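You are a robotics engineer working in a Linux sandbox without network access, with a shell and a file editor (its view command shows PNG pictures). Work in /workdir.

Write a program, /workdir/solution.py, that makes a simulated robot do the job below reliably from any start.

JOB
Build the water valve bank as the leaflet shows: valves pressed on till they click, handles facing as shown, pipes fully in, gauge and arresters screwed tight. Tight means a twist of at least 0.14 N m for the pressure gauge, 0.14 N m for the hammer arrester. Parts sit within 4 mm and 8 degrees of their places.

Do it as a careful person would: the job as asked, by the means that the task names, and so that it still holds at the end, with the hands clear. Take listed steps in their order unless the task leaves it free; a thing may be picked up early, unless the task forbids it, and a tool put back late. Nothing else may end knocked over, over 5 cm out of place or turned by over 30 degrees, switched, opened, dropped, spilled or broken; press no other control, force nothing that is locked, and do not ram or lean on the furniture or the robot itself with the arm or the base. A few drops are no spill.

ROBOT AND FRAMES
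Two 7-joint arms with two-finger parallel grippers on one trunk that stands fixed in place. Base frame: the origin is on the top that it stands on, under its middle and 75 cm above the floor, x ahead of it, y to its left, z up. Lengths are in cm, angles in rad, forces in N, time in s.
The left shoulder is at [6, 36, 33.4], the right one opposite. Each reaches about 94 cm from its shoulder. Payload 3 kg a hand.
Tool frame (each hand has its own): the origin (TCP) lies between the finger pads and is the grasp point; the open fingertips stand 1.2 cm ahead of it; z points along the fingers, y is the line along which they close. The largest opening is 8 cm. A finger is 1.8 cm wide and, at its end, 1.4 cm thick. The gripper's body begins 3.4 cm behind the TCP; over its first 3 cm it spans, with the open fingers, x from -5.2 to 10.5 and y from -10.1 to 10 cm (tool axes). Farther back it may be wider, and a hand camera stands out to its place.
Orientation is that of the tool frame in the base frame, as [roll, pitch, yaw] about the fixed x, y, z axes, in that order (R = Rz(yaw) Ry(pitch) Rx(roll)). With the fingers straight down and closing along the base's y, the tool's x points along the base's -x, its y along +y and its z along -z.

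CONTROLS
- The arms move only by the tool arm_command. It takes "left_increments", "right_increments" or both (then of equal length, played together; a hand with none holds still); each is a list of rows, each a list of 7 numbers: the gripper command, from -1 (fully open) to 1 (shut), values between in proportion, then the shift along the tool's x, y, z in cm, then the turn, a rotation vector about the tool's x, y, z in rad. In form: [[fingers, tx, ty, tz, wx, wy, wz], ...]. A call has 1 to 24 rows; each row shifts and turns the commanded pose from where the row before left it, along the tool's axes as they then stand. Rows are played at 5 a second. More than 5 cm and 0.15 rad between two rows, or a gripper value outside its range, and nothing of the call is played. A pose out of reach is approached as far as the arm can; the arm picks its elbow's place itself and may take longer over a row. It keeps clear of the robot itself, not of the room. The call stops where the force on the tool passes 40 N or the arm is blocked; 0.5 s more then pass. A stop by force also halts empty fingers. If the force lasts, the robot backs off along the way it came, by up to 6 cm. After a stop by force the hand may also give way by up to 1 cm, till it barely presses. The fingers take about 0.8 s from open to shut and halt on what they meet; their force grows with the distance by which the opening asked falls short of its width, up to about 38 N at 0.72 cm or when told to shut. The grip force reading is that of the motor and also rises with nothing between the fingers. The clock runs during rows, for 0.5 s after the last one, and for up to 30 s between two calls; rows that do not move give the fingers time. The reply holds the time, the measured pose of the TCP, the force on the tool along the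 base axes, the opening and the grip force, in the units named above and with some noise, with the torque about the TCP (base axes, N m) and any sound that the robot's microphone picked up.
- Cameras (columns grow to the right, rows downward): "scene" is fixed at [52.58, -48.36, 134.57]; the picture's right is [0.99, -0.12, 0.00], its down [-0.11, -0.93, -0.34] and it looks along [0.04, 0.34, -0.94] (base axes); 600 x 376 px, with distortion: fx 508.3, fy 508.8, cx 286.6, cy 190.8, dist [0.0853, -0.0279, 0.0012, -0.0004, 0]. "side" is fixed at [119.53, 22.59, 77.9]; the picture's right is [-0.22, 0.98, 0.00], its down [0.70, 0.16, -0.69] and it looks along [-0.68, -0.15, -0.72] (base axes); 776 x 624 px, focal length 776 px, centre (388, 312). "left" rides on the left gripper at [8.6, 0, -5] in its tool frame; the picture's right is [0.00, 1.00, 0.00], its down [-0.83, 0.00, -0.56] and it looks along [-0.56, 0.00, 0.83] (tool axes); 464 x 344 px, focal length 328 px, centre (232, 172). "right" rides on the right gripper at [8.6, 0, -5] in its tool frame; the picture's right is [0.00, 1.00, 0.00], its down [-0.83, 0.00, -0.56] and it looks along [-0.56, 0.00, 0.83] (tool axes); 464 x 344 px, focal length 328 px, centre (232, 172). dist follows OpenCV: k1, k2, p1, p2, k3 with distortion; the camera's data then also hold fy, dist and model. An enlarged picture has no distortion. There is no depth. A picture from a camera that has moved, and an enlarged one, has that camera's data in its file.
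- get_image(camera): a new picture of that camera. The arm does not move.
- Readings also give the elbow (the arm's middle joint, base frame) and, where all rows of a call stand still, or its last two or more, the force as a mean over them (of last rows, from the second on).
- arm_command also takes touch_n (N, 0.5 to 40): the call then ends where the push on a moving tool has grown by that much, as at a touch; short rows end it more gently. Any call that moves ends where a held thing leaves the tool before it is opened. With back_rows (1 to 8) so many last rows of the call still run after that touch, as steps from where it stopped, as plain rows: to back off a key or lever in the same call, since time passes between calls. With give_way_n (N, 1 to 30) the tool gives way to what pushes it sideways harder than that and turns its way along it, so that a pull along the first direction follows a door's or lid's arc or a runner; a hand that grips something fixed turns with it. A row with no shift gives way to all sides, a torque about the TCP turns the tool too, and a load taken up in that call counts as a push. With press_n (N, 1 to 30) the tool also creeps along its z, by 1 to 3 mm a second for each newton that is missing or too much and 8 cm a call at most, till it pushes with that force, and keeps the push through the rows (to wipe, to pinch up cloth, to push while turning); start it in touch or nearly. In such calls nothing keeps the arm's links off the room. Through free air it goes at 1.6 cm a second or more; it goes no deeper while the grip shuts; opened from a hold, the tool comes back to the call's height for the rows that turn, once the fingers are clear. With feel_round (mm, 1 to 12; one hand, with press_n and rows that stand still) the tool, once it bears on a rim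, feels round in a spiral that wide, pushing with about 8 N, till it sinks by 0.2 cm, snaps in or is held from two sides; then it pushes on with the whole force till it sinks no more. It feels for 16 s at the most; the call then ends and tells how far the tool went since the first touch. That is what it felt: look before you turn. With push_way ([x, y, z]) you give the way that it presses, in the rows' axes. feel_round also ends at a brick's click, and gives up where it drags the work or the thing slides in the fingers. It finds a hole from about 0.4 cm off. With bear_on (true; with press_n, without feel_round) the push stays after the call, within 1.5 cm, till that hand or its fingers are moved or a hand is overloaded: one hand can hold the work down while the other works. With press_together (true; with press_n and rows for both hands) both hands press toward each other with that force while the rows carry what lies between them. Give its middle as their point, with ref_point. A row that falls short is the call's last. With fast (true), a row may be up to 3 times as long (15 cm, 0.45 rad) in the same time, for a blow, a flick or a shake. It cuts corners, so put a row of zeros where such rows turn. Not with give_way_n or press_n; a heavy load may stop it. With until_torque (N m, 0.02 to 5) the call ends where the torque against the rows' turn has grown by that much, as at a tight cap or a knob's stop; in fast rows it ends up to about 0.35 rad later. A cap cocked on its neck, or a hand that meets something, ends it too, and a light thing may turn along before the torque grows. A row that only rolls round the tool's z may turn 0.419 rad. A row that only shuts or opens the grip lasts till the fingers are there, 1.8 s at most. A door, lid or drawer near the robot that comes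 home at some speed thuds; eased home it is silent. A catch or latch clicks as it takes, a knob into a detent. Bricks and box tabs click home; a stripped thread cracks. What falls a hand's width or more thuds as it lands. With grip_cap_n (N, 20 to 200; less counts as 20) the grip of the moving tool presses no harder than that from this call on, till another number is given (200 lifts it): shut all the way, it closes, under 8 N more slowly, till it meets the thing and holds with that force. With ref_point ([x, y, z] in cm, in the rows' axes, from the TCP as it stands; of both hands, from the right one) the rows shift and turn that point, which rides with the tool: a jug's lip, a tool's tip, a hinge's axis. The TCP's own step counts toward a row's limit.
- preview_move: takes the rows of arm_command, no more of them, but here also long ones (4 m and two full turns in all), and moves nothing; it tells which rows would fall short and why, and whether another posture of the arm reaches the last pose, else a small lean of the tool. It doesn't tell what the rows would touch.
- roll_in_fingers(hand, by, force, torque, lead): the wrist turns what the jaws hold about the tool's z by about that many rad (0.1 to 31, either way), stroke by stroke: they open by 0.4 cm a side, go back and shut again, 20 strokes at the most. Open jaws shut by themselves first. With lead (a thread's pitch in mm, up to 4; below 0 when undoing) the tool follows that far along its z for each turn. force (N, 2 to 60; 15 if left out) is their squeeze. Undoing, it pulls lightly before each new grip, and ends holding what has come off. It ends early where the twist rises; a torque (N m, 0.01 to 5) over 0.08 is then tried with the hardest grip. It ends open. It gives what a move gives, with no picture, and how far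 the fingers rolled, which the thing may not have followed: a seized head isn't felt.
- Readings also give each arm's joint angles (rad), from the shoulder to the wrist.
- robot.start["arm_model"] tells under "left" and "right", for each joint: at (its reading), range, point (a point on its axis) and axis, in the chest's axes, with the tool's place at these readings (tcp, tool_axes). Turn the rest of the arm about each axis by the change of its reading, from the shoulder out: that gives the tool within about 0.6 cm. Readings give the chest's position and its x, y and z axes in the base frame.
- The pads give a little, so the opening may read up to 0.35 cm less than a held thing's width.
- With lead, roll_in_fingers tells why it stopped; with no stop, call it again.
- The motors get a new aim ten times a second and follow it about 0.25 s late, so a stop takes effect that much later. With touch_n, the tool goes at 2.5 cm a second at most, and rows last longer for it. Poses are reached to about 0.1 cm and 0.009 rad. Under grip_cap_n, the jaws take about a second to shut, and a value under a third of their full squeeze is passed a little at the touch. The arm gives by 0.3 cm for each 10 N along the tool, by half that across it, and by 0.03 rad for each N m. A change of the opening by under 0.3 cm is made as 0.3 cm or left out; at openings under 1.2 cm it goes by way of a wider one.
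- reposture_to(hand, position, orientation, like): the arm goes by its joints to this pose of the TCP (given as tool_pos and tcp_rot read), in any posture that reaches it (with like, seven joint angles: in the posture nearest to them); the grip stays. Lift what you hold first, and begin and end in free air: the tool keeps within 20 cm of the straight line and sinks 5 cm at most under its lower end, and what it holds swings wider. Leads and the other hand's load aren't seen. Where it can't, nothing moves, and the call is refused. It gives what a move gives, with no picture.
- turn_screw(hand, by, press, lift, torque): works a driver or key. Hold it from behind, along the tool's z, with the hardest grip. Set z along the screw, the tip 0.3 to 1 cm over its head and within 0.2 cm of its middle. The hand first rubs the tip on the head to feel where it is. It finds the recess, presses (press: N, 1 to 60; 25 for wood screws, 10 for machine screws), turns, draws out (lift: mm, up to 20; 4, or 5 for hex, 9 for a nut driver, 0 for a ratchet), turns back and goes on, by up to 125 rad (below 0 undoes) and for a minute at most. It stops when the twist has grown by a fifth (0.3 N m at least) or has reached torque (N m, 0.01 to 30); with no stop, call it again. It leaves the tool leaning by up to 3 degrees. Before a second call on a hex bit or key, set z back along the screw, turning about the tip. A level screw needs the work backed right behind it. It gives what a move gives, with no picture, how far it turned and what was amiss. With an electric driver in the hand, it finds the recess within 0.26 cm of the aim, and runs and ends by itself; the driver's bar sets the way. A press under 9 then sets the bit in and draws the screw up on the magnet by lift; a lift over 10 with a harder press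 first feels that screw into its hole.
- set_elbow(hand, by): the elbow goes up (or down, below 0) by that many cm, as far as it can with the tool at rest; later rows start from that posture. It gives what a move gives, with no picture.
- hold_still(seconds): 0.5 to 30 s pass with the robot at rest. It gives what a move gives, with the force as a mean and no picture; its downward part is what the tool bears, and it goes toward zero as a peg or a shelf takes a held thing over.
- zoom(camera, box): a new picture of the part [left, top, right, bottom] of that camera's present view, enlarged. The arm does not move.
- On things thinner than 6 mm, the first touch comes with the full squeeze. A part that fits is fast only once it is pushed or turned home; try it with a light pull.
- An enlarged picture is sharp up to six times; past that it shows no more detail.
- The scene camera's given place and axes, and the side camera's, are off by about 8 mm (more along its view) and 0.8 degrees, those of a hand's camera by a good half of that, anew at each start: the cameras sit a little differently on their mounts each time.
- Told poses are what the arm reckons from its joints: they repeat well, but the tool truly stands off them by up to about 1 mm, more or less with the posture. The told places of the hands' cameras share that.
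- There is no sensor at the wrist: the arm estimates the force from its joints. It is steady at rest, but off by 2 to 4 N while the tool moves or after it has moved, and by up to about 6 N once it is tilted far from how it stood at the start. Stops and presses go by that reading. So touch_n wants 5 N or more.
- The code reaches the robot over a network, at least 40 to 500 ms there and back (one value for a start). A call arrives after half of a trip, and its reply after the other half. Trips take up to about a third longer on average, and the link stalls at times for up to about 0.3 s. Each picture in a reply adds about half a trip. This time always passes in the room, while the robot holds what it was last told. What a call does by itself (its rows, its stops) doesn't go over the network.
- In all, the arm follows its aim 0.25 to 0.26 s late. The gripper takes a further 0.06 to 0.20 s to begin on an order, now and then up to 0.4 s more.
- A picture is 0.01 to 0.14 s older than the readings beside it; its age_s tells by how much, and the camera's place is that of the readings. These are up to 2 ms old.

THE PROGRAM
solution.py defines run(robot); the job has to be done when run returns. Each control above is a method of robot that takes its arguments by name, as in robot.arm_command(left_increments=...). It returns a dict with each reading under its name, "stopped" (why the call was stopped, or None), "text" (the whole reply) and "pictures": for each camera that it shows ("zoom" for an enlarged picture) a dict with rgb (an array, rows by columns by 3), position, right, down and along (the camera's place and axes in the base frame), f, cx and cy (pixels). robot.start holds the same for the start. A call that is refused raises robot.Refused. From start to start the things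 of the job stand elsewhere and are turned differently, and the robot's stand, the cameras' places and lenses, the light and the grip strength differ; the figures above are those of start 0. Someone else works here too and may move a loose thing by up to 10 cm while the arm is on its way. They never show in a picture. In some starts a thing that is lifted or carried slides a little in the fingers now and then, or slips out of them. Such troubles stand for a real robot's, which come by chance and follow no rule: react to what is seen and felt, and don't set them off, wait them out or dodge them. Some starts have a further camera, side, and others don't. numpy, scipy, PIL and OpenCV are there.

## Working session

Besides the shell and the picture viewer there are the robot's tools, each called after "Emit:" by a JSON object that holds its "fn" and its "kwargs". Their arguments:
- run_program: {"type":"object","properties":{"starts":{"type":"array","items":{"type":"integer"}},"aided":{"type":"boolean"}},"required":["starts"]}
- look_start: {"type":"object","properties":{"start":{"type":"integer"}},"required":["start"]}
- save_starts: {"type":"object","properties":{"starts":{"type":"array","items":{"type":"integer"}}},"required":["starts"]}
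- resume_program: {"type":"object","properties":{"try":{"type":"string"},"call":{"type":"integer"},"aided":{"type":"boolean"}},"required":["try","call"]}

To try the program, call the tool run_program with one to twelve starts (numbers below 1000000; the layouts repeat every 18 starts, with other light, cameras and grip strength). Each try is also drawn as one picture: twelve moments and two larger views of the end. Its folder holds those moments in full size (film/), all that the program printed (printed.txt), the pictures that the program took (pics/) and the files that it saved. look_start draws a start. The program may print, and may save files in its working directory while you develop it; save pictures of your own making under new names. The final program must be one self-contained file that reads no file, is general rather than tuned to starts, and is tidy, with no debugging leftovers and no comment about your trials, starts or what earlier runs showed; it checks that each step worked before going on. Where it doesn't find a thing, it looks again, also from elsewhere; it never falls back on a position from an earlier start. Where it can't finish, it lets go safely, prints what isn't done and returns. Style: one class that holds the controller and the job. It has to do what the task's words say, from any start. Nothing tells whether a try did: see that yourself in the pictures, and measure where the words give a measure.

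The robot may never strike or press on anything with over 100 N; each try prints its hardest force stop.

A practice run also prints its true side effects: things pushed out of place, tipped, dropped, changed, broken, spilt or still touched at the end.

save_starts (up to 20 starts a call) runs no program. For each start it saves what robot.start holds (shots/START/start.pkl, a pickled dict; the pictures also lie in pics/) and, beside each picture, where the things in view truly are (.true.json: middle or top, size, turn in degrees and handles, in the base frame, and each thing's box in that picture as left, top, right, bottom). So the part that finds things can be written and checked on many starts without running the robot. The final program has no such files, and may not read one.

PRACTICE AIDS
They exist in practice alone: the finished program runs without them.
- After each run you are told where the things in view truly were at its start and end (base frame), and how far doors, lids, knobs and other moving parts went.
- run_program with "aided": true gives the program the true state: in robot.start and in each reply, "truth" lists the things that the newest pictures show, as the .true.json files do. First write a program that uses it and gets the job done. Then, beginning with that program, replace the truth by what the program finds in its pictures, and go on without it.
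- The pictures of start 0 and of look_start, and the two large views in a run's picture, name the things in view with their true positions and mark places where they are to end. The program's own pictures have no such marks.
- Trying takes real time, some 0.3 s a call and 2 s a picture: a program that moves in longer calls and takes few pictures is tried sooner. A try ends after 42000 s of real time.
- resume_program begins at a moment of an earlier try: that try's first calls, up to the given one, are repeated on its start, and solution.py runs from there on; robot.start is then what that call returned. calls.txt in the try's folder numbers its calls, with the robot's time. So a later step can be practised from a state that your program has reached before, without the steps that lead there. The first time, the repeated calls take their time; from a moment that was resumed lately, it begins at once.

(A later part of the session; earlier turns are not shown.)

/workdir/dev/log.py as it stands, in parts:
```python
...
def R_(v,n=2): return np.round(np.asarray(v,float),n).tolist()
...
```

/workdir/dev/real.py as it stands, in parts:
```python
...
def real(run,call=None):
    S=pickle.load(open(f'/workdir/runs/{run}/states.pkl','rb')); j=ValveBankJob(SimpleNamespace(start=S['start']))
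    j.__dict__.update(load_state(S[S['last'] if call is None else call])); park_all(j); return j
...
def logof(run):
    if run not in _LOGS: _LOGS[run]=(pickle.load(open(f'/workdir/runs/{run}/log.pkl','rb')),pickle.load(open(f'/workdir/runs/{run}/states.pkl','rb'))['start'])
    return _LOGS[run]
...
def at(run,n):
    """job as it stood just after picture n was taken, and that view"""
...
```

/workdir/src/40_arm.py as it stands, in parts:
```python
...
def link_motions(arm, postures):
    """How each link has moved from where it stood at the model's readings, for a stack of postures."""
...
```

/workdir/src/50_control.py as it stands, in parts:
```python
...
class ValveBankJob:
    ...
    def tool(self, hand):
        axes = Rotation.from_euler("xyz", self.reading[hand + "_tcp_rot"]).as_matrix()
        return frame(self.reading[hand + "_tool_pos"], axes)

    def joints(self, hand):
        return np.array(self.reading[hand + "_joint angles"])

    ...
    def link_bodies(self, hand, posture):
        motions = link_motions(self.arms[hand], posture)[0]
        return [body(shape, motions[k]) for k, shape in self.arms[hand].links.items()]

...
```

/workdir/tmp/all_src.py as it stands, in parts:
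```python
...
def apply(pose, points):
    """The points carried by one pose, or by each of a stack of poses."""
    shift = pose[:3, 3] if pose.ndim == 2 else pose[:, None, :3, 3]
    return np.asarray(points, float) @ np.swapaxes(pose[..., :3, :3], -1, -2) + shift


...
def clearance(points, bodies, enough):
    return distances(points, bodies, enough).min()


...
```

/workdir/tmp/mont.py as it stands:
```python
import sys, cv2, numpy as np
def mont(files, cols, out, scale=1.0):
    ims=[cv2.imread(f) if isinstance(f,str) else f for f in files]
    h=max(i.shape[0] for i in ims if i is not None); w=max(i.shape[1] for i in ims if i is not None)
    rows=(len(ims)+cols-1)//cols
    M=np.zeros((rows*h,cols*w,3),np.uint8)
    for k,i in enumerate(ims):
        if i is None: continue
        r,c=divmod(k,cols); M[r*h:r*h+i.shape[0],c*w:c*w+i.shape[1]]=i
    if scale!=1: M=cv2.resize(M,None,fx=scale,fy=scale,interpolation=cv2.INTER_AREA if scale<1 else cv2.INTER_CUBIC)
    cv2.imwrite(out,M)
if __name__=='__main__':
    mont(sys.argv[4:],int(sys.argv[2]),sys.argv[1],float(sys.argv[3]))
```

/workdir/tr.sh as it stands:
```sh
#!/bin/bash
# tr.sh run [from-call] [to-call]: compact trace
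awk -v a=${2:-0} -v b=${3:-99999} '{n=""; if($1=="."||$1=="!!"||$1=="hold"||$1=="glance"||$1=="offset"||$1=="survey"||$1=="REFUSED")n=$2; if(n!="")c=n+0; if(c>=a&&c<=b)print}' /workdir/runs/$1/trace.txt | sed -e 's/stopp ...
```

```bash
cd /workdir && W=200 ./tr.sh 021_start0 520 640 | grep -v "^  hold.*aim" | head -90; echo; W=200 ./tr.sh 021_start189 0 9999 | grep -n "pipe" | head -40
```

```text
  offset 520 blue valve at port 4 True m[0.91] 0.99 z0.0 spin0.4 err[-0.13,-0.04,0.0] y46.0 t0/0
== red pipe at port 1 call 521 t1202.7 cpu 151
  plan (left,red pipe,[32.5,-2.7,5.9],use,0,w,1.5,np.float64(3.1),lean,0.0,cost,0.01) 1.6s
  glance 526 True err[-0.19,0.1,-0.0] y45.0 t0/0 loose 7 of 7
  glance 528 True err[-0.22,-0.02,-0.0] y45.0 t0/0 loose 7 of 7
  hold 534 pick m[0.87,0.87,0.87,0.88,0.62] w1.49 tcp[0.19,0.06,8.29] ax[-0.009,-0.001,-1.0] err[-0.2,0.07,0.02] y45.0 t1/1
   aim m[0.82] part-seat [-0.18,-0.22,9.11] bank [0.16,0.34] 0.7 spin [-0.0,-0.002,-0.0]
   aim m[0.83] part-seat [-0.02,-0.04,5.16] bank [0.17,0.31] 0.6 spin [0.0,-0.003,-0.0]
   aim m[0.8] part-seat [0.16,0.08,3.56] bank [0.16,0.31] 0.6 spin [-0.005,0.013,-0.0]
    . 544 t1245 set_on arm_ l {touch_n: 6} p[38.57,-0.8,18.47] F[-2.0,1.7,0.6] Tz-0.1 w1.49  ["TOUCH row 11
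    . 545 t1247 set_on arm_ l {press_n: 24} p[38.67,-0.92,18.46] F[-4.8,4.9,24.1] Tz-0.04 w1.49  []
   aim m[0.81] part-seat [-0.08,-0.15,0.03] bank [0.14,0.3] 0.7 spin [0.015,-0.019,-0.0]
    . 547 t1251 press_home arm_ l {press_n: 30} p[38.68,-0.93,18.45] F[-4.4,4.3,29.9] Tz-0.05 w1.49  []
    . 548 t1253 press_home arm_ l {press_n: 5} p[38.62,-0.83,18.45] F[-0.4,0.9,4.3] Tz0.05 w1.49  []
  offset 552 red pipe at port 1 True m[0.82] 0.95 z0.0 spin0.0 err[-0.13,0.11,0.0] y1.0 t0/0
== red pipe at port 2 call 553 t1258.7 cpu 158
  plan (left,red pipe,[22.5,-2.6,5.9],use,0,w,1.5,np.float64(3.1),lean,0.0,cost,0.01) 1.4s
  glance 556 True err[-0.14,0.03,-0.0] y45.0 t0/0 loose 6 of 6
  glance 558 True err[-0.04,0.05,-0.0] y45.0 t0/0 loose 6 of 6
  hold 564 pick m[0.8,0.84,0.82,0.86,0.51] w1.46 tcp[0.07,-0.02,8.29] ax[-0.018,-0.002,-1.0] err[-0.12,0.06,-0.01] y45.0 t0/1
   aim m[0.78,0.78] part-seat [-0.39,0.02,13.1] bank [0.12,0.3] 0.6 spin [0.008,-0.017,-0.0]
   aim m[0.84] part-seat [0.15,0.09,5.21] bank [0.13,0.33] 0.6 spin [-0.008,0.012,-0.0]
   aim m[0.84] part-seat [0.08,0.09,3.58] bank [0.13,0.33] 0.6 spin [-0.007,0.008,-0.0]
    . 574 t1299 set_on arm_ l {touch_n: 6} p[42.41,2.97,18.49] F[1.6,0.9,-0.6] Tz0.02 w1.43  ["TOUCH row 11
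    . 575 t1301 set_on arm_ l {press_n: 24} p[42.54,2.82,18.49] F[-1.5,4.0,22.9] Tz0.06 w1.43  []
   aim m[0.82] part-seat [0.08,-0.15,0.04] bank [0.11,0.31] 0.6 spin [0.002,-0.007,0.0]
    . 577 t1304 press_home arm_ l {press_n: 30} p[42.55,2.76,18.47] F[-3.2,5.8,31.3] Tz0.06 w1.43  []
    . 578 t1307 press_home arm_ l {press_n: 5} p[42.45,2.88,18.44] F[0.3,1.4,5.0] Tz0.04 w1.4  []
  offset 582 red pipe at port 2 True m[0.83] 0.96 z0.0 spin0.0 err[-0.2,0.23,0.0] y-115.0 t1/0
== red pipe at port 3 call 583 t1312.8 cpu 166
  plan (left,red pipe,[38.1,-5.5,5.9],use,0,w,1.5,np.float64(3.1),lean,0.0,cost,0.02) 1.1s
  glance 586 True err[-0.17,0.08,-0.0] y45.0 t0/0 loose 5 of 5
  glance 588 True err[-0.18,0.04,-0.0] y45.0 t0/0 loose 5 of 5
  hold 594 pick m[0.89] w1.49 tcp[0.16,0.02,8.31] ax[-0.004,-0.001,-1.0] err[-0.18,0.09,-0.08] y45.0 t1/0
   aim m[0.8] part-seat [-0.15,-0.22,13.05] bank [0.11,0.33] 0.7 spin [0.016,-0.012,0.0]
   aim m[0.84] part-seat [0.05,0.1,5.2] bank [0.08,0.31] 0.7 spin [-0.01,0.009,0.0]
   aim m[0.81] part-seat [0.08,0.06,3.53] bank [0.08,0.33] 0.8 spin [-0.002,0.006,-0.0]
    . 604 t1350 set_on arm_ l {press_n: 24} p[46.29,6.84,18.5] F[-3.0,2.4,22.6] Tz0.15 w1.49  []
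   aim m[0.82] part-seat [0.29,0.13,-0.02] bank [0.06,0.31] 0.8 spin [-0.018,0.016,0.0]
    . 606 t1353 press_home arm_ l {press_n: 30} p[46.38,6.74,18.53] F[-3.0,3.8,28.7] Tz0.12 w1.49  []
    . 607 t1356 press_home arm_ l {press_n: 5} p[46.28,6.84,18.53] F[1.7,-0.4,4.7] Tz0.12 w1.49  []
  offset 611 red pipe at port 3 True m[0.81] 0.88 z0.0 spin0.0 err[-0.17,0.24,0.0] y0.0 t0/0
== blue pipe at port 1 call 612 t1361.7 cpu 173
  plan (left,blue pipe,[27.5,-2.7,5.9],use,0,w,1.5,np.float64(3.1),lean,0.0,cost,0.0) 1.6s
  glance 615 True err[-0.24,0.11,-0.0] y45.0 t0/0 loose 4 of 4
  glance 617 True err[-0.25,0.07,-0.0] y45.0 t0/0 loose 4 of 4
  hold 623 pick m[0.84,0.84,0.83,0.88,0.59] w1.49 tcp[0.19,0.06,8.35] ax[-0.011,-0.002,-1.0] err[-0.18,0.05,0.02] y45.0 t1/1
   aim m[0.83] part-seat [-0.08,-0.16,13.15] bank [0.11,0.37] 0.7 spin [0.008,-0.012,-0.0]
   aim m[0.82] part-seat [-0.01,-0.03,5.3] bank [0.09,0.34] 0.5 spin [0.004,-0.005,-0.0]
   aim m[0.8] part-seat [0.12,0.06,3.44] bank [0.09,0.32] 0.5 spin [-0.006,0.015,-0.0]
    . 633 t1398 set_on arm_ l {touch_n: 6} p[45.19,-7.32,18.66] F[0.0,1.4,-0.5] Tz0.13 w1.49  ["TOUCH row 11
    . 634 t1400 set_on arm_ l {press_n: 24} p[45.29,-7.52,18.65] F[-2.4,5.0,25.0] Tz0.11 w1.49  []
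   aim m[0.86] part-seat [-0.13,-0.29,0.13] bank [0.14,0.34] 0.7 spin [0.017,-0.022,-0.0]
    . 636 t1404 press_home arm_ l {press_n: 30} p[45.36,-7.56,18.65] F[-3.3,4.8,30.5] Tz0.07 w1.49  []
    . 637 t1406 press_home arm_ l {press_n: 5} p[45.23,-7.43,18.62] F[1.3,1.2,3.7] Tz-0.03 w1.49  []

262:== red pipe at port 1 call 606 t1380.8 cpu 201
263:  plan (left,red pipe,[37.4,-5.6,5.9],use,0,w,1.5,np.float64(3.1),lean,0.0,cost,0.01) 1.5s
278:  offset 636 red pipe at port 1 True m[0.89] 0.80 z0.0 spin-0.0 err[0.13,0.01,-0.1] y91.0 t0/0
279:== red pipe at port 2 call 637 t1434.8 cpu 209
280:  plan (left,red pipe,[32.6,-3.0,5.9],use,0,w,1.5,np.float64(3.1),lean,0.0,cost,0.01) 1.4s
315:  offset 684 red pipe at port 2 True m[0.87] 0.85 z0.0 spin0.0 err[0.18,-0.03,0.0] y-53.0 t0/0
316:== red pipe at port 3 call 685 t1521.3 cpu 216
317:  plan (left,red pipe,[22.6,-3.0,5.9],use,0,w,1.5,np.float64(3.1),lean,0.0,cost,0.01) 1.0s
333:  offset 713 red pipe at port 3 True m[0.88] 0.94 z0.0 spin0.0 err[0.21,0.02,-0.1] y-111.0 t0/0
334:== blue pipe at port 1 call 714 t1573.4 cpu 222
335:  plan (left,blue pipe,[32.7,-8.4,5.9],use,0,w,1.5,np.float64(3.1),lean,0.0,cost,0.01) 1.7s
380:   !! 771 secure/check_seat the blue pipe did not stay on its seat fit 0.08
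381:blue pipe at port 1: the blue pipe did not stay on its seat
382:  survey 844 missing [blue pipe] [] 33s
383:  plan (left,blue pipe,[22.6,-8.4,5.9],use,0,w,1.5,np.float64(3.1),lean,0.0,cost,0.01) 1.6s
395:blue pipe at port 1: the left hand did not arrive (TOUCH row 1
397:  survey 942 missing [blue pipe] [] 27s
398:  plan (left,blue pipe,[27.6,-8.3,5.9],use,0,w,1.5,np.float64(3.1),lean,0.0,cost,0.01) 1.3s
410:blue pipe at port 1: the left hand did not arrive (TOUCH row 1
412:  survey 1040 missing [blue pipe] [] 33s
413:  plan (left,blue pipe,[20.2,13.3,5.9],use,0,w,1.5,np.float64(3.1),lean,0.0,cost,0.01) 1.6s
425:blue pipe at port 1: the left hand did not arrive (TOUCH row 1
427:  survey 1139 missing [blue pipe] [] 33s
428:  plan (left,blue pipe,[20.1,13.3,5.9],use,0,w,1.5,np.float64(3.1),lean,0.0,cost,0.01) 1.6s
```

```bash
cd /workdir && W=190 ./tr.sh 021_start189 637 775 | cut -c1-190
```

```text
  glance 640 True err[0.21,-0.03,-0.0] y46.0 t0/0 loose 6 of 6
  glance 642 True err[0.22,-0.11,0.0] y46.0 t0/0 loose 6 of 6
  hold 648 pick m[0.81,0.81,0.91] SLID w1.39 tcp[-0.17,0.31,9.43] ax[-0.092,0.002,-0.996] err[0.16,-0.04,0.77] y41.0 t0/5
  hold 650 aim m[0.99] w1.39 tcp[-0.11,0.24,9.49] ax[-0.107,0.006,-0.994] err[0.25,-0.07,0.85] y-33.0 t5/1
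   aim m[0.86] part-seat [0.03,0.18,12.96] bank [0.25,-0.41] 0.8 spin [-0.005,0.016,0.0]
  hold 653 aim m[0.93] w1.39 tcp[-0.12,0.26,9.47] ax[-0.105,0.004,-0.994] err[0.23,-0.05,0.87] y-33.0 t6/0
   aim m[0.87] part-seat [0.04,-0.04,5.36] bank [0.24,-0.42] 0.7 spin [0.002,0.001,-0.0]
  hold 655 aim m[0.99] w1.39 tcp[-0.1,0.25,9.47] ax[-0.106,0.003,-0.994] err[0.23,-0.02,0.77] y-33.0 t6/0
   aim m[0.87] part-seat [-0.02,-0.03,3.48] bank [0.23,-0.38] 0.8 spin [0.003,0.003,-0.0]
    . 657 t1466 set_on arm_ l {touch_n: 6} p[43.14,2.84,22.73] F[1.2,1.0,1.8] Tz0.14 w1.39  ["TOUCH row 3
    . 658 t1468 set_on arm_ l {press_n: 24} p[43.32,2.79,22.39] F[2.1,3.7,23.6] Tz0.24 w1.32  []
  hold 659 aim m[0.97] w1.32 tcp[-0.11,0.27,9.46] ax[-0.065,0.004,-0.998] err[0.13,-0.05,0.54] y-54.0 t8/2
   aim m[0.82] part-seat [0.0,-0.18,2.74] bank [0.22,-0.38] 0.8 spin [0.012,-0.035,0.0]
    . 660 t1471 set_on arm_ l {press_n: 4} p[43.05,2.84,22.42] F[0.5,-0.2,4.2] Tz0.09 w1.32  []
  hold 662 aim m[1.0] w1.32 tcp[-0.11,0.27,9.47] ax[-0.081,-0.0,-0.997] err[0.16,-0.13,0.49] y-53.0 t7/2
   aim m[0.84] part-seat [-0.22,-0.03,4.08] bank [0.21,-0.37] 0.8 spin [0.004,-0.027,-0.0]
  hold 664 aim m[0.97] w1.32 tcp[-0.13,0.27,9.47] ax[-0.082,-0.002,-0.997] err[0.13,-0.12,0.53] y-53.0 t5/0
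   aim m[0.87] part-seat [0.11,-0.09,3.63] bank [0.2,-0.41] 0.8 spin [0.005,0.006,-0.0]
    . 666 t1477 set_on arm_ l {touch_n: 6} p[42.96,2.82,22.43] F[0.0,0.9,1.0] Tz0.07 w1.32  ["TOUCH row 3
    . 667 t1494 set_on arm_ l {press_n: 24,feel_round: 2} p[43.02,2.76,22.26] F[1.6,0.4,8.9] Tz0.02 w1.34  [went: [-0.01,-0.05,-0.15]]
  hold 668 aim m[0.99] w1.34 tcp[-0.1,0.29,9.45] ax[-0.053,0.006,-0.999] err[0.05,-0.09,0.42] y-53.0 t7/2
   aim m[0.84] part-seat [-0.22,-0.05,2.63] bank [0.2,-0.37] 0.8 spin [-0.003,-0.026,-0.0]
    . 669 t1497 set_on arm_ l {press_n: 4} p[42.93,2.82,22.31] F[1.2,0.5,4.4] Tz0.13 w1.34  []
  hold 672 aim m[1.0] w1.34 tcp[-0.14,0.27,9.46] ax[-0.066,0.004,-0.998] err[0.06,-0.1,0.37] y-52.0 t6/1
   aim m[0.82] part-seat [-0.2,-0.04,4.17] bank [0.21,-0.4] 0.8 spin [-0.003,-0.02,-0.0]
  hold 674 aim m[1.0] w1.34 tcp[-0.12,0.26,9.47] ax[-0.065,0.003,-0.998] err[0.08,-0.11,0.38] y-52.0 t5/0
   aim m[0.81] part-seat [0.03,0.01,3.48] bank [0.2,-0.39] 0.8 spin [0.003,-0.001,0.0]
    . 676 t1506 set_on arm_ l {touch_n: 6} p[43.03,2.84,20.2] F[-0.2,1.2,1.0] Tz0.14 w1.34  ["TOUCH row 12
    . 677 t1508 set_on arm_ l {press_n: 24} p[43.15,2.7,20.05] F[-2.4,2.6,23.8] Tz0.07 w1.34  []
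  hold 678 aim m[0.97] w1.34 tcp[-0.07,0.25,9.46] ax[-0.1,0.009,-0.995] err[0.18,-0.08,0.38] y-52.0 t4/2
   aim m[0.8,0.81] part-seat [0.49,0.01,0.38] bank [0.23,-0.4] 0.8 spin [-0.013,0.035,0.0]
    . 679 t1511 press_home arm_ l {press_n: 30} p[43.22,2.72,19.46] F[-4.1,2.7,31.1] Tz0.29 w1.39  []
    . 680 t1514 press_home arm_ l {press_n: 30} p[43.23,2.69,19.46] F[-3.3,4.5,30.8] Tz0.18 w1.39  []
    . 681 t1516 press_home arm_ l {press_n: 5} p[43.09,2.83,19.46] F[1.5,0.3,4.8] Tz0.09 w1.39  []
  offset 684 red pipe at port 2 True m[0.87] 0.85 z0.0 spin0.0 err[0.18,-0.03,0.0] y-53.0 t0/0
== red pipe at port 3 call 685 t1521.3 cpu 216
  plan (left,red pipe,[22.6,-3.0,5.9],use,0,w,1.5,np.float64(3.1),lean,0.0,cost,0.01) 1.0s
  glance 688 True err[0.14,0.02,-0.0] y46.0 t0/0 loose 5 of 5
  glance 690 True err[0.24,0.06,0.0] y46.0 t0/0 loose 5 of 5
  hold 696 pick m[1.0] w1.39 tcp[0.05,0.12,8.34] ax[-0.01,-0.002,-1.0] err[0.18,-0.03,-0.01] y55.0 t0/1
  hold 699 aim m[0.86,0.85,0.86,0.95,0.52] w1.39 tcp[0.21,-0.05,8.35] ax[-0.031,-0.002,-1.0] err[0.14,-0.09,0.03] y-110.0 t0/1
   aim m[0.81] part-seat [0.38,-0.04,13.04] bank [0.23,-0.4] 0.8 spin [-0.015,0.016,-0.0]
  hold 702 aim m[0.89] w1.39 tcp[0.18,-0.06,8.34] ax[-0.031,-0.002,-1.0] err[0.13,-0.18,-0.06] y-111.0 t2/0
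   aim m[0.87] part-seat [0.04,-0.0,5.34] bank [0.19,-0.38] 0.8 spin [0.002,-0.001,-0.0]
  hold 704 aim m[0.91] w1.39 tcp[0.19,-0.05,8.34] ax[-0.033,-0.002,-0.999] err[0.09,-0.09,0.01] y-111.0 t2/0
   aim m[0.88] part-seat [-0.0,-0.01,3.51] bank [0.19,-0.38] 0.8 spin [0.0,-0.0,-0.0]
    . 706 t1560 set_on arm_ l {touch_n: 6} p[46.44,6.57,18.65] F[-0.4,1.6,1.1] Tz0.0 w1.39  ["TOUCH row 11
    . 707 t1562 set_on arm_ l {press_n: 24} p[46.56,6.42,18.64] F[-3.7,2.0,22.1] Tz0.11 w1.39  []
  hold 708 aim m[0.84,0.88,0.67,0.73,0.52] w1.39 tcp[0.17,-0.02,8.35] ax[-0.017,-0.001,-1.0] err[0.11,-0.17,-0.01] y-111.0 t1/0
   aim m[0.84] part-seat [0.08,-0.21,0.08] bank [0.19,-0.39] 0.7 spin [0.006,-0.006,-0.0]
    . 709 t1566 press_home arm_ l {press_n: 30} p[46.63,6.4,18.66] F[-5.7,1.8,30.6] Tz0.1 w1.39  []
    . 710 t1568 press_home arm_ l {press_n: 5} p[46.46,6.48,18.63] F[0.1,-0.3,5.6] Tz0.12 w1.39  []
  offset 713 red pipe at port 3 True m[0.88] 0.94 z0.0 spin0.0 err[0.21,0.02,-0.1] y-111.0 t0/0
== blue pipe at port 1 call 714 t1573.4 cpu 222
  plan (left,blue pipe,[32.7,-8.4,5.9],use,0,w,1.5,np.float64(3.1),lean,0.0,cost,0.01) 1.7s
  glance 717 True err[0.15,-0.01,-0.0] y46.0 t0/0 loose 4 of 4
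  glance 719 True err[0.17,-0.12,0.0] y46.0 t0/0 loose 4 of 4
  hold 725 pick m[0.79,0.79,0.88,0.87,0.88] w1.39 tcp[-0.16,-0.12,8.32] ax[-0.003,-0.003,-1.0] err[0.15,-0.03,2.13] y49.0 t0/1
  hold 727 aim m[0.78,0.78,0.89] SLID w1.39 tcp[-0.18,0.56,9.35] ax[-0.124,0.005,-0.992] err[0.13,-0.09,1.06] y65.0 t1/7
   aim m[0.83] part-seat [-0.13,0.18,11.95] bank [0.26,-0.22] 0.7 spin [-0.111,-0.038,0.0]
  hold 730 aim m[0.92] w1.39 tcp[-0.18,0.55,9.38] ax[-0.129,0.006,-0.992] err[0.12,0.03,1.04] y65.0 t7/0
   aim m[0.82] part-seat [0.02,0.17,5.25] bank [0.26,-0.18] 0.9 spin [-0.003,-0.003,0.0]
  hold 732 aim m[0.92] w1.39 tcp[-0.18,0.56,9.38] ax[-0.132,0.005,-0.991] err[0.13,0.0,1.08] y65.0 t7/0
   aim m[0.84] part-seat [-0.06,0.08,3.5] bank [0.23,-0.17] 1.0 spin [-0.008,-0.003,0.0]
    . 733 t1603 set_on arm_ l {touch_n: 10} p[45.19,-7.27,22.91] F[-0.2,1.5,1.3] Tz0.13 w1.39  ["TOUCH row 1
    . 734 t1604 set_on arm_ l {touch_n: 6} p[45.2,-7.25,22.9] F[-0.3,0.2,0.9] Tz0.18 w1.39  ["TOUCH row 3
    . 735 t1607 set_on arm_ l {press_n: 24} p[45.34,-7.3,22.81] F[-2.3,3.4,23.3] Tz-0.03 w1.39  []
  hold 736 aim m[0.88,0.93,0.81,0.83,0.71] w1.39 tcp[-0.14,0.58,9.36] ax[-0.113,0.014,-0.994] err[0.14,0.06,0.96] y67.0 t9/2
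   aim m[0.77,0.78] part-seat [0.17,-0.43,3.18] bank [0.22,-0.17] 1.0 spin [0.028,0.002,-0.0]
    . 737 t1610 set_on arm_ l {press_n: 4} p[45.18,-7.2,22.75] F[-0.6,1.3,4.1] Tz0.05 w1.39  []
  hold 739 aim m[0.91] w1.39 tcp[-0.19,0.6,9.35] ax[-0.094,0.008,-0.996] err[0.13,-0.01,0.93] y68.0 t10/2
   aim m[0.81] part-seat [0.09,-0.47,4.46] bank [0.25,-0.17] 0.9 spin [0.036,0.006,-0.0]
  hold 741 aim m[0.94] w1.39 tcp[-0.18,0.62,9.35] ax[-0.096,0.008,-0.995] err[0.14,-0.02,0.97] y68.0 t8/1
   aim m[0.82] part-seat [-0.02,0.06,3.5] bank [0.24,-0.18] 0.9 spin [-0.009,0.003,-0.0]
    . 744 t1617 set_on arm_ l {touch_n: 6} p[45.16,-7.1,22.71] F[-1.6,0.9,1.1] Tz0.06 w1.39  ["TOUCH row 3
    . 745 t1634 set_on arm_ l {press_n: 24,feel_round: 2} p[45.08,-7.07,22.49] F[0.5,0.9,8.0] Tz0.15 w1.32  [went: [-0.08,-0.01,-0.22]]
  hold 746 aim m[0.94] w1.32 tcp[-0.21,0.64,9.32] ax[-0.062,0.005,-0.998] err[0.22,-0.07,0.8] y82.0 t10/2
   aim m[0.79,0.79] part-seat [0.11,-0.28,2.91] bank [0.23,-0.18] 1.0 spin [0.031,0.016,0.0]
    . 747 t1638 set_on arm_ l {press_n: 4} p[45.11,-7.01,22.5] F[0.2,0.7,4.7] Tz0.07 w1.32  []
  hold 749 aim m[0.93] w1.32 tcp[-0.2,0.64,9.32] ax[-0.058,0.004,-0.998] err[0.23,-0.13,0.75] y82.0 t10/2
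   aim m[0.82] part-seat [0.02,-0.24,4.27] bank [0.23,-0.18] 1.0 spin [0.031,0.013,0.0]
  hold 751 aim m[0.93] w1.32 tcp[-0.19,0.65,9.31] ax[-0.06,0.005,-0.998] err[0.22,-0.11,0.83] y82.0 t8/0
   aim m[0.84] part-seat [0.04,0.06,3.54] bank [0.23,-0.21] 0.9 spin [-0.002,0.003,-0.0]
    . 753 t1644 set_on arm_ l {touch_n: 6} p[45.18,-7.12,22.54] F[-0.5,0.8,1.9] Tz0.21 w1.32  ["TOUCH row 3
    . 754 t1661 set_on arm_ l {press_n: 24,feel_round: 3} p[45.1,-7.29,22.4] F[-0.3,0.8,5.1] Tz0.1 w1.32  [went: [-0.14,-0.18,-0.1]]
  hold 755 aim m[0.85,0.91,0.95,0.93,0.66] w1.32 tcp[-0.16,0.66,9.32] ax[-0.04,0.003,-0.999] err[0.27,-0.16,0.7] y82.0 t10/1
   aim m[0.8,0.79] part-seat [0.03,-0.4,2.8] bank [0.22,-0.19] 1.0 spin [0.019,0.011,0.0]
    . 756 t1665 set_on arm_ l {press_n: 4} p[45.07,-7.27,22.4] F[-0.7,0.4,3.4] Tz0.09 w1.32  []
  hold 759 aim m[0.87,0.93,0.89,0.7,0.67] w1.32 tcp[-0.19,0.66,9.32] ax[-0.051,0.004,-0.999] err[0.25,-0.03,0.64] y82.0 t9/1
   aim m[0.83] part-seat [-0.01,-0.23,4.36] bank [0.24,-0.2] 0.9 spin [0.007,0.005,0.0]
  hold 761 aim m[0.91] w1.32 tcp[-0.19,0.66,9.3] ax[-0.039,0.004,-0.999] err[0.26,-0.18,0.7] y82.0 t9/1
   aim m[0.85] part-seat [-0.04,-0.19,3.42] bank [0.23,-0.2] 1.0 spin [0.013,-0.001,-0.0]
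    . 763 t1672 set_on arm_ l {touch_n: 6} p[45.18,-7.08,22.41] F[0.4,0.5,1.3] Tz0.09 w1.32  ["TOUCH row 3
    . 764 t1689 set_on arm_ l {press_n: 24,feel_round: 4} p[45.17,-7.11,22.24] F[-0.1,2.0,6.5] Tz-0.06 w1.34  [went: [-0.04,-0.05,-0.16]]
  hold 765 aim m[0.58,0.86,0.88,0.88,0.63] SLID w1.34 tcp[-0.16,0.3,10.19] ax[0.085,0.006,-0.996] err[0.3,-0.31,-0.26] y82.0 t11/8
   aim m[0.81] part-seat [0.31,-0.96,1.87] bank [0.2,-0.21] 1.0 spin [0.127,0.039,0.0]
    . 766 t1692 press_home arm_ l {press_n: 30} p[45.26,-7.17,22.02] F[-4.5,6.5,29.4] Tz0.09 w1.34  []
    . 767 t1695 press_home arm_ l {press_n: 30} p[45.28,-7.17,22.02] F[-4.2,6.4,29.1] Tz0.25 w1.34  []
    . 768 t1697 press_home arm_ l {press_n: 5} p[45.17,-7.09,21.99] F[-0.5,1.4,5.6] Tz0.25 w1.34  []
   !! 771 secure/check_seat the blue pipe did not stay on its seat fit 0.08
blue pipe at port 1: the blue pipe did not stay on its seat
```

```bash
cd /workdir && grep -E "^==|!!|survey|would meet|leant" runs/021_start186/trace.txt | cut -c1-260 | tail -30; cat runs/021_start186/printed.txt | tail -12 | cut -c1-400; ls runs/021_start186 runs/022_start186; ls tmp/*.py | tr '\n' ' '
```

```text
   !! 290 fetch/pick the left hand did not arrive (stopped in row 5 (left hand): the arm was blocked; the commanded pose is now the measured one) fit 0.04
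  survey 316 missing [] [('bv', [-29.6, -1.1, 2.2], 0.69), ('bv', [-22.7, 1.5, 3.9], 0.66)] 7s
== blue valve at port 1 call 380 t946.9 cpu 160
== blue valve at port 2 call 409 t985.4 cpu 164
== blue valve at port 3 call 455 t1055.4 cpu 171
== blue valve at port 4 call 518 t1165.0 cpu 188
    . 522 t1183 travel arm_ l {} p[16.69, -17.8, 18.89] F[2.2, -0.6, -1.8] Tz0.14 w5.68  ['left hand out of reach, approached as far as the arm can: row 16 (row 16: the arm would meet the other arm; short by 0.8 cm and 0.017 rad)']
    . 525 t1185 pick arm_ l {} p[16.7, -17.72, 17.71] F[2.5, -1.1, -0.9] Tz-0.04 w7.58  ['left hand out of reach, approached as far as the arm can: row 1 (row 1: the arm would meet the other arm; short by 1.7 cm and 0.017 rad)']
    . 526 t1186 pick arm_ l {} p[16.72, -17.71, 17.71] F[2.5, -1.1, -0.9] Tz-0.01 w7.58  ['left hand out of reach, approached as far as the arm can: row 1 (row 1: the arm would meet the other arm; short by 2.5 cm and 0.017 rad)']
   !! 526 fetch/pick the left hand did not arrive (it fell short) fit 0.97
    . 527 t1187 withdraw arm_ l {} p[16.68, -17.73, 17.86] F[3.0, -0.7, -0.9] Tz-0.07 w7.58  ['left hand out of reach, approached as far as the arm can: row 1 (row 1: the arm would meet the other arm; short by 1.2 cm and 0.0 rad)']
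    . 528 t1188 withdraw arm_ l {} p[16.71, -17.72, 18.64] F[1.0, -1.2, -2.1] Tz-0.13 w7.58  ['left hand out of reach, approached as far as the arm can: row 1 (row 1: the arm would meet the other arm; short by 2.1 cm and 0.0 rad)']
  survey 552 missing [] [('bv', [-39.6, 7.8, 1.8], 0.74)] 3s
    . 554 t1238 travel arm_ l {} p[16.78, -17.78, 18.99] F[2.2, 0.4, -1.3] Tz-0.07 w7.58  ['left hand out of reach, approached as far as the arm can: row 16 (row 16: the arm would meet the other arm; short by 1.1 cm and 0.035 rad)']
    . 557 t1240 pick arm_ l {} p[16.82, -17.69, 18.01] F[2.5, 0.6, -1.0] Tz-0.02 w7.58  ['left hand out of reach, approached as far as the arm can: row 1 (row 1: the arm would meet the other arm; short by 2.0 cm and 0.017 rad)']
    . 558 t1241 pick arm_ l {} p[16.81, -17.68, 17.92] F[1.6, -0.1, 0.0] Tz-0.08 w7.58  ['left hand out of reach, approached as far as the arm can: row 1 (row 1: the arm would meet the other arm; short by 2.5 cm and 0.017 rad)']
   !! 558 fetch/pick the left hand did not arrive (it fell short) fit 0.96
    . 559 t1242 withdraw arm_ l {} p[16.81, -17.68, 18.03] F[2.5, -1.1, -0.2] Tz-0.05 w7.58  ['left hand out of reach, approached as far as the arm can: row 1 (row 1: the arm would meet the other arm; short by 1.2 cm and 0.0 rad)']
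    . 560 t1243 withdraw arm_ l {} p[16.83, -17.69, 18.76] F[1.7, -0.1, -1.5] Tz-0.03 w7.58  ['left hand out of reach, approached as far as the arm can: row 1 (row 1: the arm would meet the other arm; short by 2.3 cm and 0.0 rad)']
  survey 584 missing [] [] 3s
    . 586 t1292 travel arm_ l {} p[16.58, -17.56, 19.09] F[0.0, -1.0, -2.2] Tz0.03 w7.58  ['left hand out of reach, approached as far as the arm can: row 16 (row 16: the arm would meet the other arm; short by 1.2 cm and 0.035 rad)']
    . 589 t1295 pick arm_ l {} p[16.62, -17.64, 17.96] F[2.2, 1.0, -3.0] Tz-0.17 w7.58  ['left hand out of reach, approached as far as the arm can: row 1 (row 1: the arm would meet the other arm; short by 1.8 cm and 0.017 rad)']
    . 590 t1296 pick arm_ l {} p[16.62, -17.71, 17.63] F[1.2, 0.2, -1.1] Tz0.01 w7.58  ['left hand out of reach, approached as far as the arm can: row 1 (row 1: the arm would meet the other arm; short by 2.2 cm and 0.017 rad)']
   !! 590 fetch/pick the left hand did not arrive (it fell short) fit 0.13
    . 591 t1297 withdraw arm_ l {} p[16.63, -17.72, 17.96] F[3.1, -0.2, -2.5] Tz-0.11 w7.58  ['left hand out of reach, approached as far as the arm can: row 1 (row 1: the arm would meet the other arm; short by 1.0 cm and 0.0 rad)']
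    . 592 t1298 withdraw arm_ l {} p[16.61, -17.64, 18.7] F[1.4, -0.2, -2.1] Tz-0.13 w7.58  ['left hand out of reach, approached as far as the arm can: row 1 (row 1: the arm would meet the other arm; short by 2.2 cm and 0.0 rad)']
  survey 616 missing [] [('bv', [-39.6, 7.8, 1.8], 0.74)] 3s
    . 621 t1349 pick arm_ l {} p[16.24, -17.73, 17.83] F[0.9, -1.5, -1.5] Tz0.07 w7.58  ['left hand out of reach, approached as far as the arm can: row 1 (row 1: the arm would meet the other arm; short by 2.3 cm and 0.017 rad)']
    . 622 t1350 pick arm_ l {} p[16.25, -17.73, 17.84] F[1.0, -1.8, -1.1] Tz0.04 w7.58  ['left hand out of reach, approached as far as the arm can: row 1 (row 1: the arm would meet the other arm; short by 2.6 cm and 0.017 rad)']
   !! 622 fetch/pick the left hand did not arrive (it fell short) fit 0.18
troubles 5 ['290 fetch/pick the left hand did not arrive (stopped in row 5 (left hand): the arm was blocked; the comm', '526 fetch/pick the left hand did not arrive (it fell short) fit 0.97', '558 fetch/pick the left hand did not arrive (it fell short) fit 0.96']
ValueError: dev abort
cpu 223 {'survey': 70, 'plan_pick': 54}
runs/021_start186:
calls.txt
film
film.png
log.pkl
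pics
printed.txt
solution.py
states.pkl
trace.txt

runs/022_start186:
calls.txt
film
film.png
pics
printed.txt
solution.py
st.pkl
tmp/a1.py tmp/a2.py tmp/a3.py tmp/a4.py tmp/a5.py tmp/a6.py tmp/a7.py tmp/a8.py tmp/all_src.py tmp/b1.py tmp/b2.py tmp/b3.py tmp/b4.py tmp/b5.py tmp/c1.py tmp/c2.py tmp/c3.py tmp/c4.py tmp/d1.py tmp/d2.py tmp/d3.py tmp/d4.py tmp/e1.py tmp/e2.py tmp/e3.py tmp/e4.py tmp/e5.py tmp/e6.py tmp/e7.py tmp/f1.py tmp/f2.py tmp/g1.py tmp/g2.py tmp/h1.py tmp/mont.py tmp/p1.py tmp/p2.py tmp/q1.py tmp/q10.py tmp/q11.py tmp/q12.py tmp/q2.py tmp/q3.py tmp/q4.py tmp/q5.py tmp/q6.py tmp/q7.py tmp/q8.py tmp/q9.py tmp/s1.py tmp/showlog.py tmp/surv.py tmp/t1.py tmp/t2.py tmp/t3.py tmp/t4.py tmp/t5.py tmp/t6.py tmp/t7.py tmp/t8.py tmp/w1.py 
```

```bash
cd /workdir && cat > tmp/r1.py <<'E'
exec(open('/workdir/dev/real.py').read())
L,_=logof('021_start186')
for e in L:
    if e['n'] in (523,555,587,620,619,618,288,286,287,285,284):
        j,v=at('021_start186',e['n'])
        h=e['cam']; o=OTHER[h]
        q=j.joints(h); arm=j.arms[h]; mot=link_motions(arm,q)[0]
        print(e['n'],h,R_(q),R_(j.tool(h)[:3,3]))
        for k,p in arm.skins.items():
            P=apply(mot[k],p)
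            print('   link',k,[round(float(clearance(P,[b],12)),1) for b in j.link_bodies(o,j.joints(o))],'stand',round(float(clearance(P,[j.stand],12)),1),'leaflet',round(float(clearance(P,[j.leaflet],12)),1))
        P=apply(j.tool(h),PALM_POINTS); print('   palm',[round(float(clearance(P,[b],12)),1) for b in j.link_bodies(o,j.joints(o))],'stand',round(float(clearance(P,[j.stand],12)),1))
E
python3 tmp/r1.py
```

```text
286 left [1.78, -0.33, -0.92, 2.77, -0.73, 0.55, 1.2] [29.4, 3.96, 18.41]
   link 1 [12.0, 12.0, 12.0, 12.0, 12.0] stand 9.4 leaflet 12.0
   link 2 [12.0, 12.0, 12.0, 12.0, 12.0] stand 12.0 leaflet 12.0
   link 4 [12.0, 12.0, 12.0, 12.0, 12.0] stand 6.1 leaflet 7.4
   link 5 [12.0, 12.0, 12.0, 12.0, 12.0] stand 12.0 leaflet 12.0
   palm [12.0, 12.0, 12.0, 12.0, 12.0] stand 12.0
288 left [1.79, 0.17, -0.89, 2.8, -0.52, 0.04, 1.14] [30.2, 3.72, 9.44]
   link 1 [12.0, 12.0, 12.0, 12.0, 12.0] stand 10.7 leaflet 12.0
   link 2 [12.0, 12.0, 12.0, 12.0, 12.0] stand 11.7 leaflet 12.0
   link 4 [12.0, 12.0, 12.0, 12.0, 12.0] stand 8.5 leaflet 2.0
   link 5 [12.0, 12.0, 12.0, 12.0, 12.0] stand 12.0 leaflet 6.9
   palm [12.0, 12.0, 12.0, 12.0, 12.0] stand 12.0
620 left [0.83, 0.26, 0.58, 2.18, -0.35, 0.8, -0.85] [16.23, -17.77, 18.42]
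   link 1 [12.0, 12.0, 12.0, 12.0, 12.0] stand 10.1 leaflet 12.0
   link 2 [12.0, 12.0, 12.0, 12.0, 12.0] stand 12.0 leaflet 12.0
   link 4 [11.4, 12.0, 12.0, 12.0, 12.0] stand -3.3 leaflet 12.0
   link 5 [1.6, 8.9, 12.0, 12.0, 12.0] stand 4.7 leaflet 12.0
   palm [2.8, 12.0, 12.0, 12.0, 12.0] stand 5.4
```

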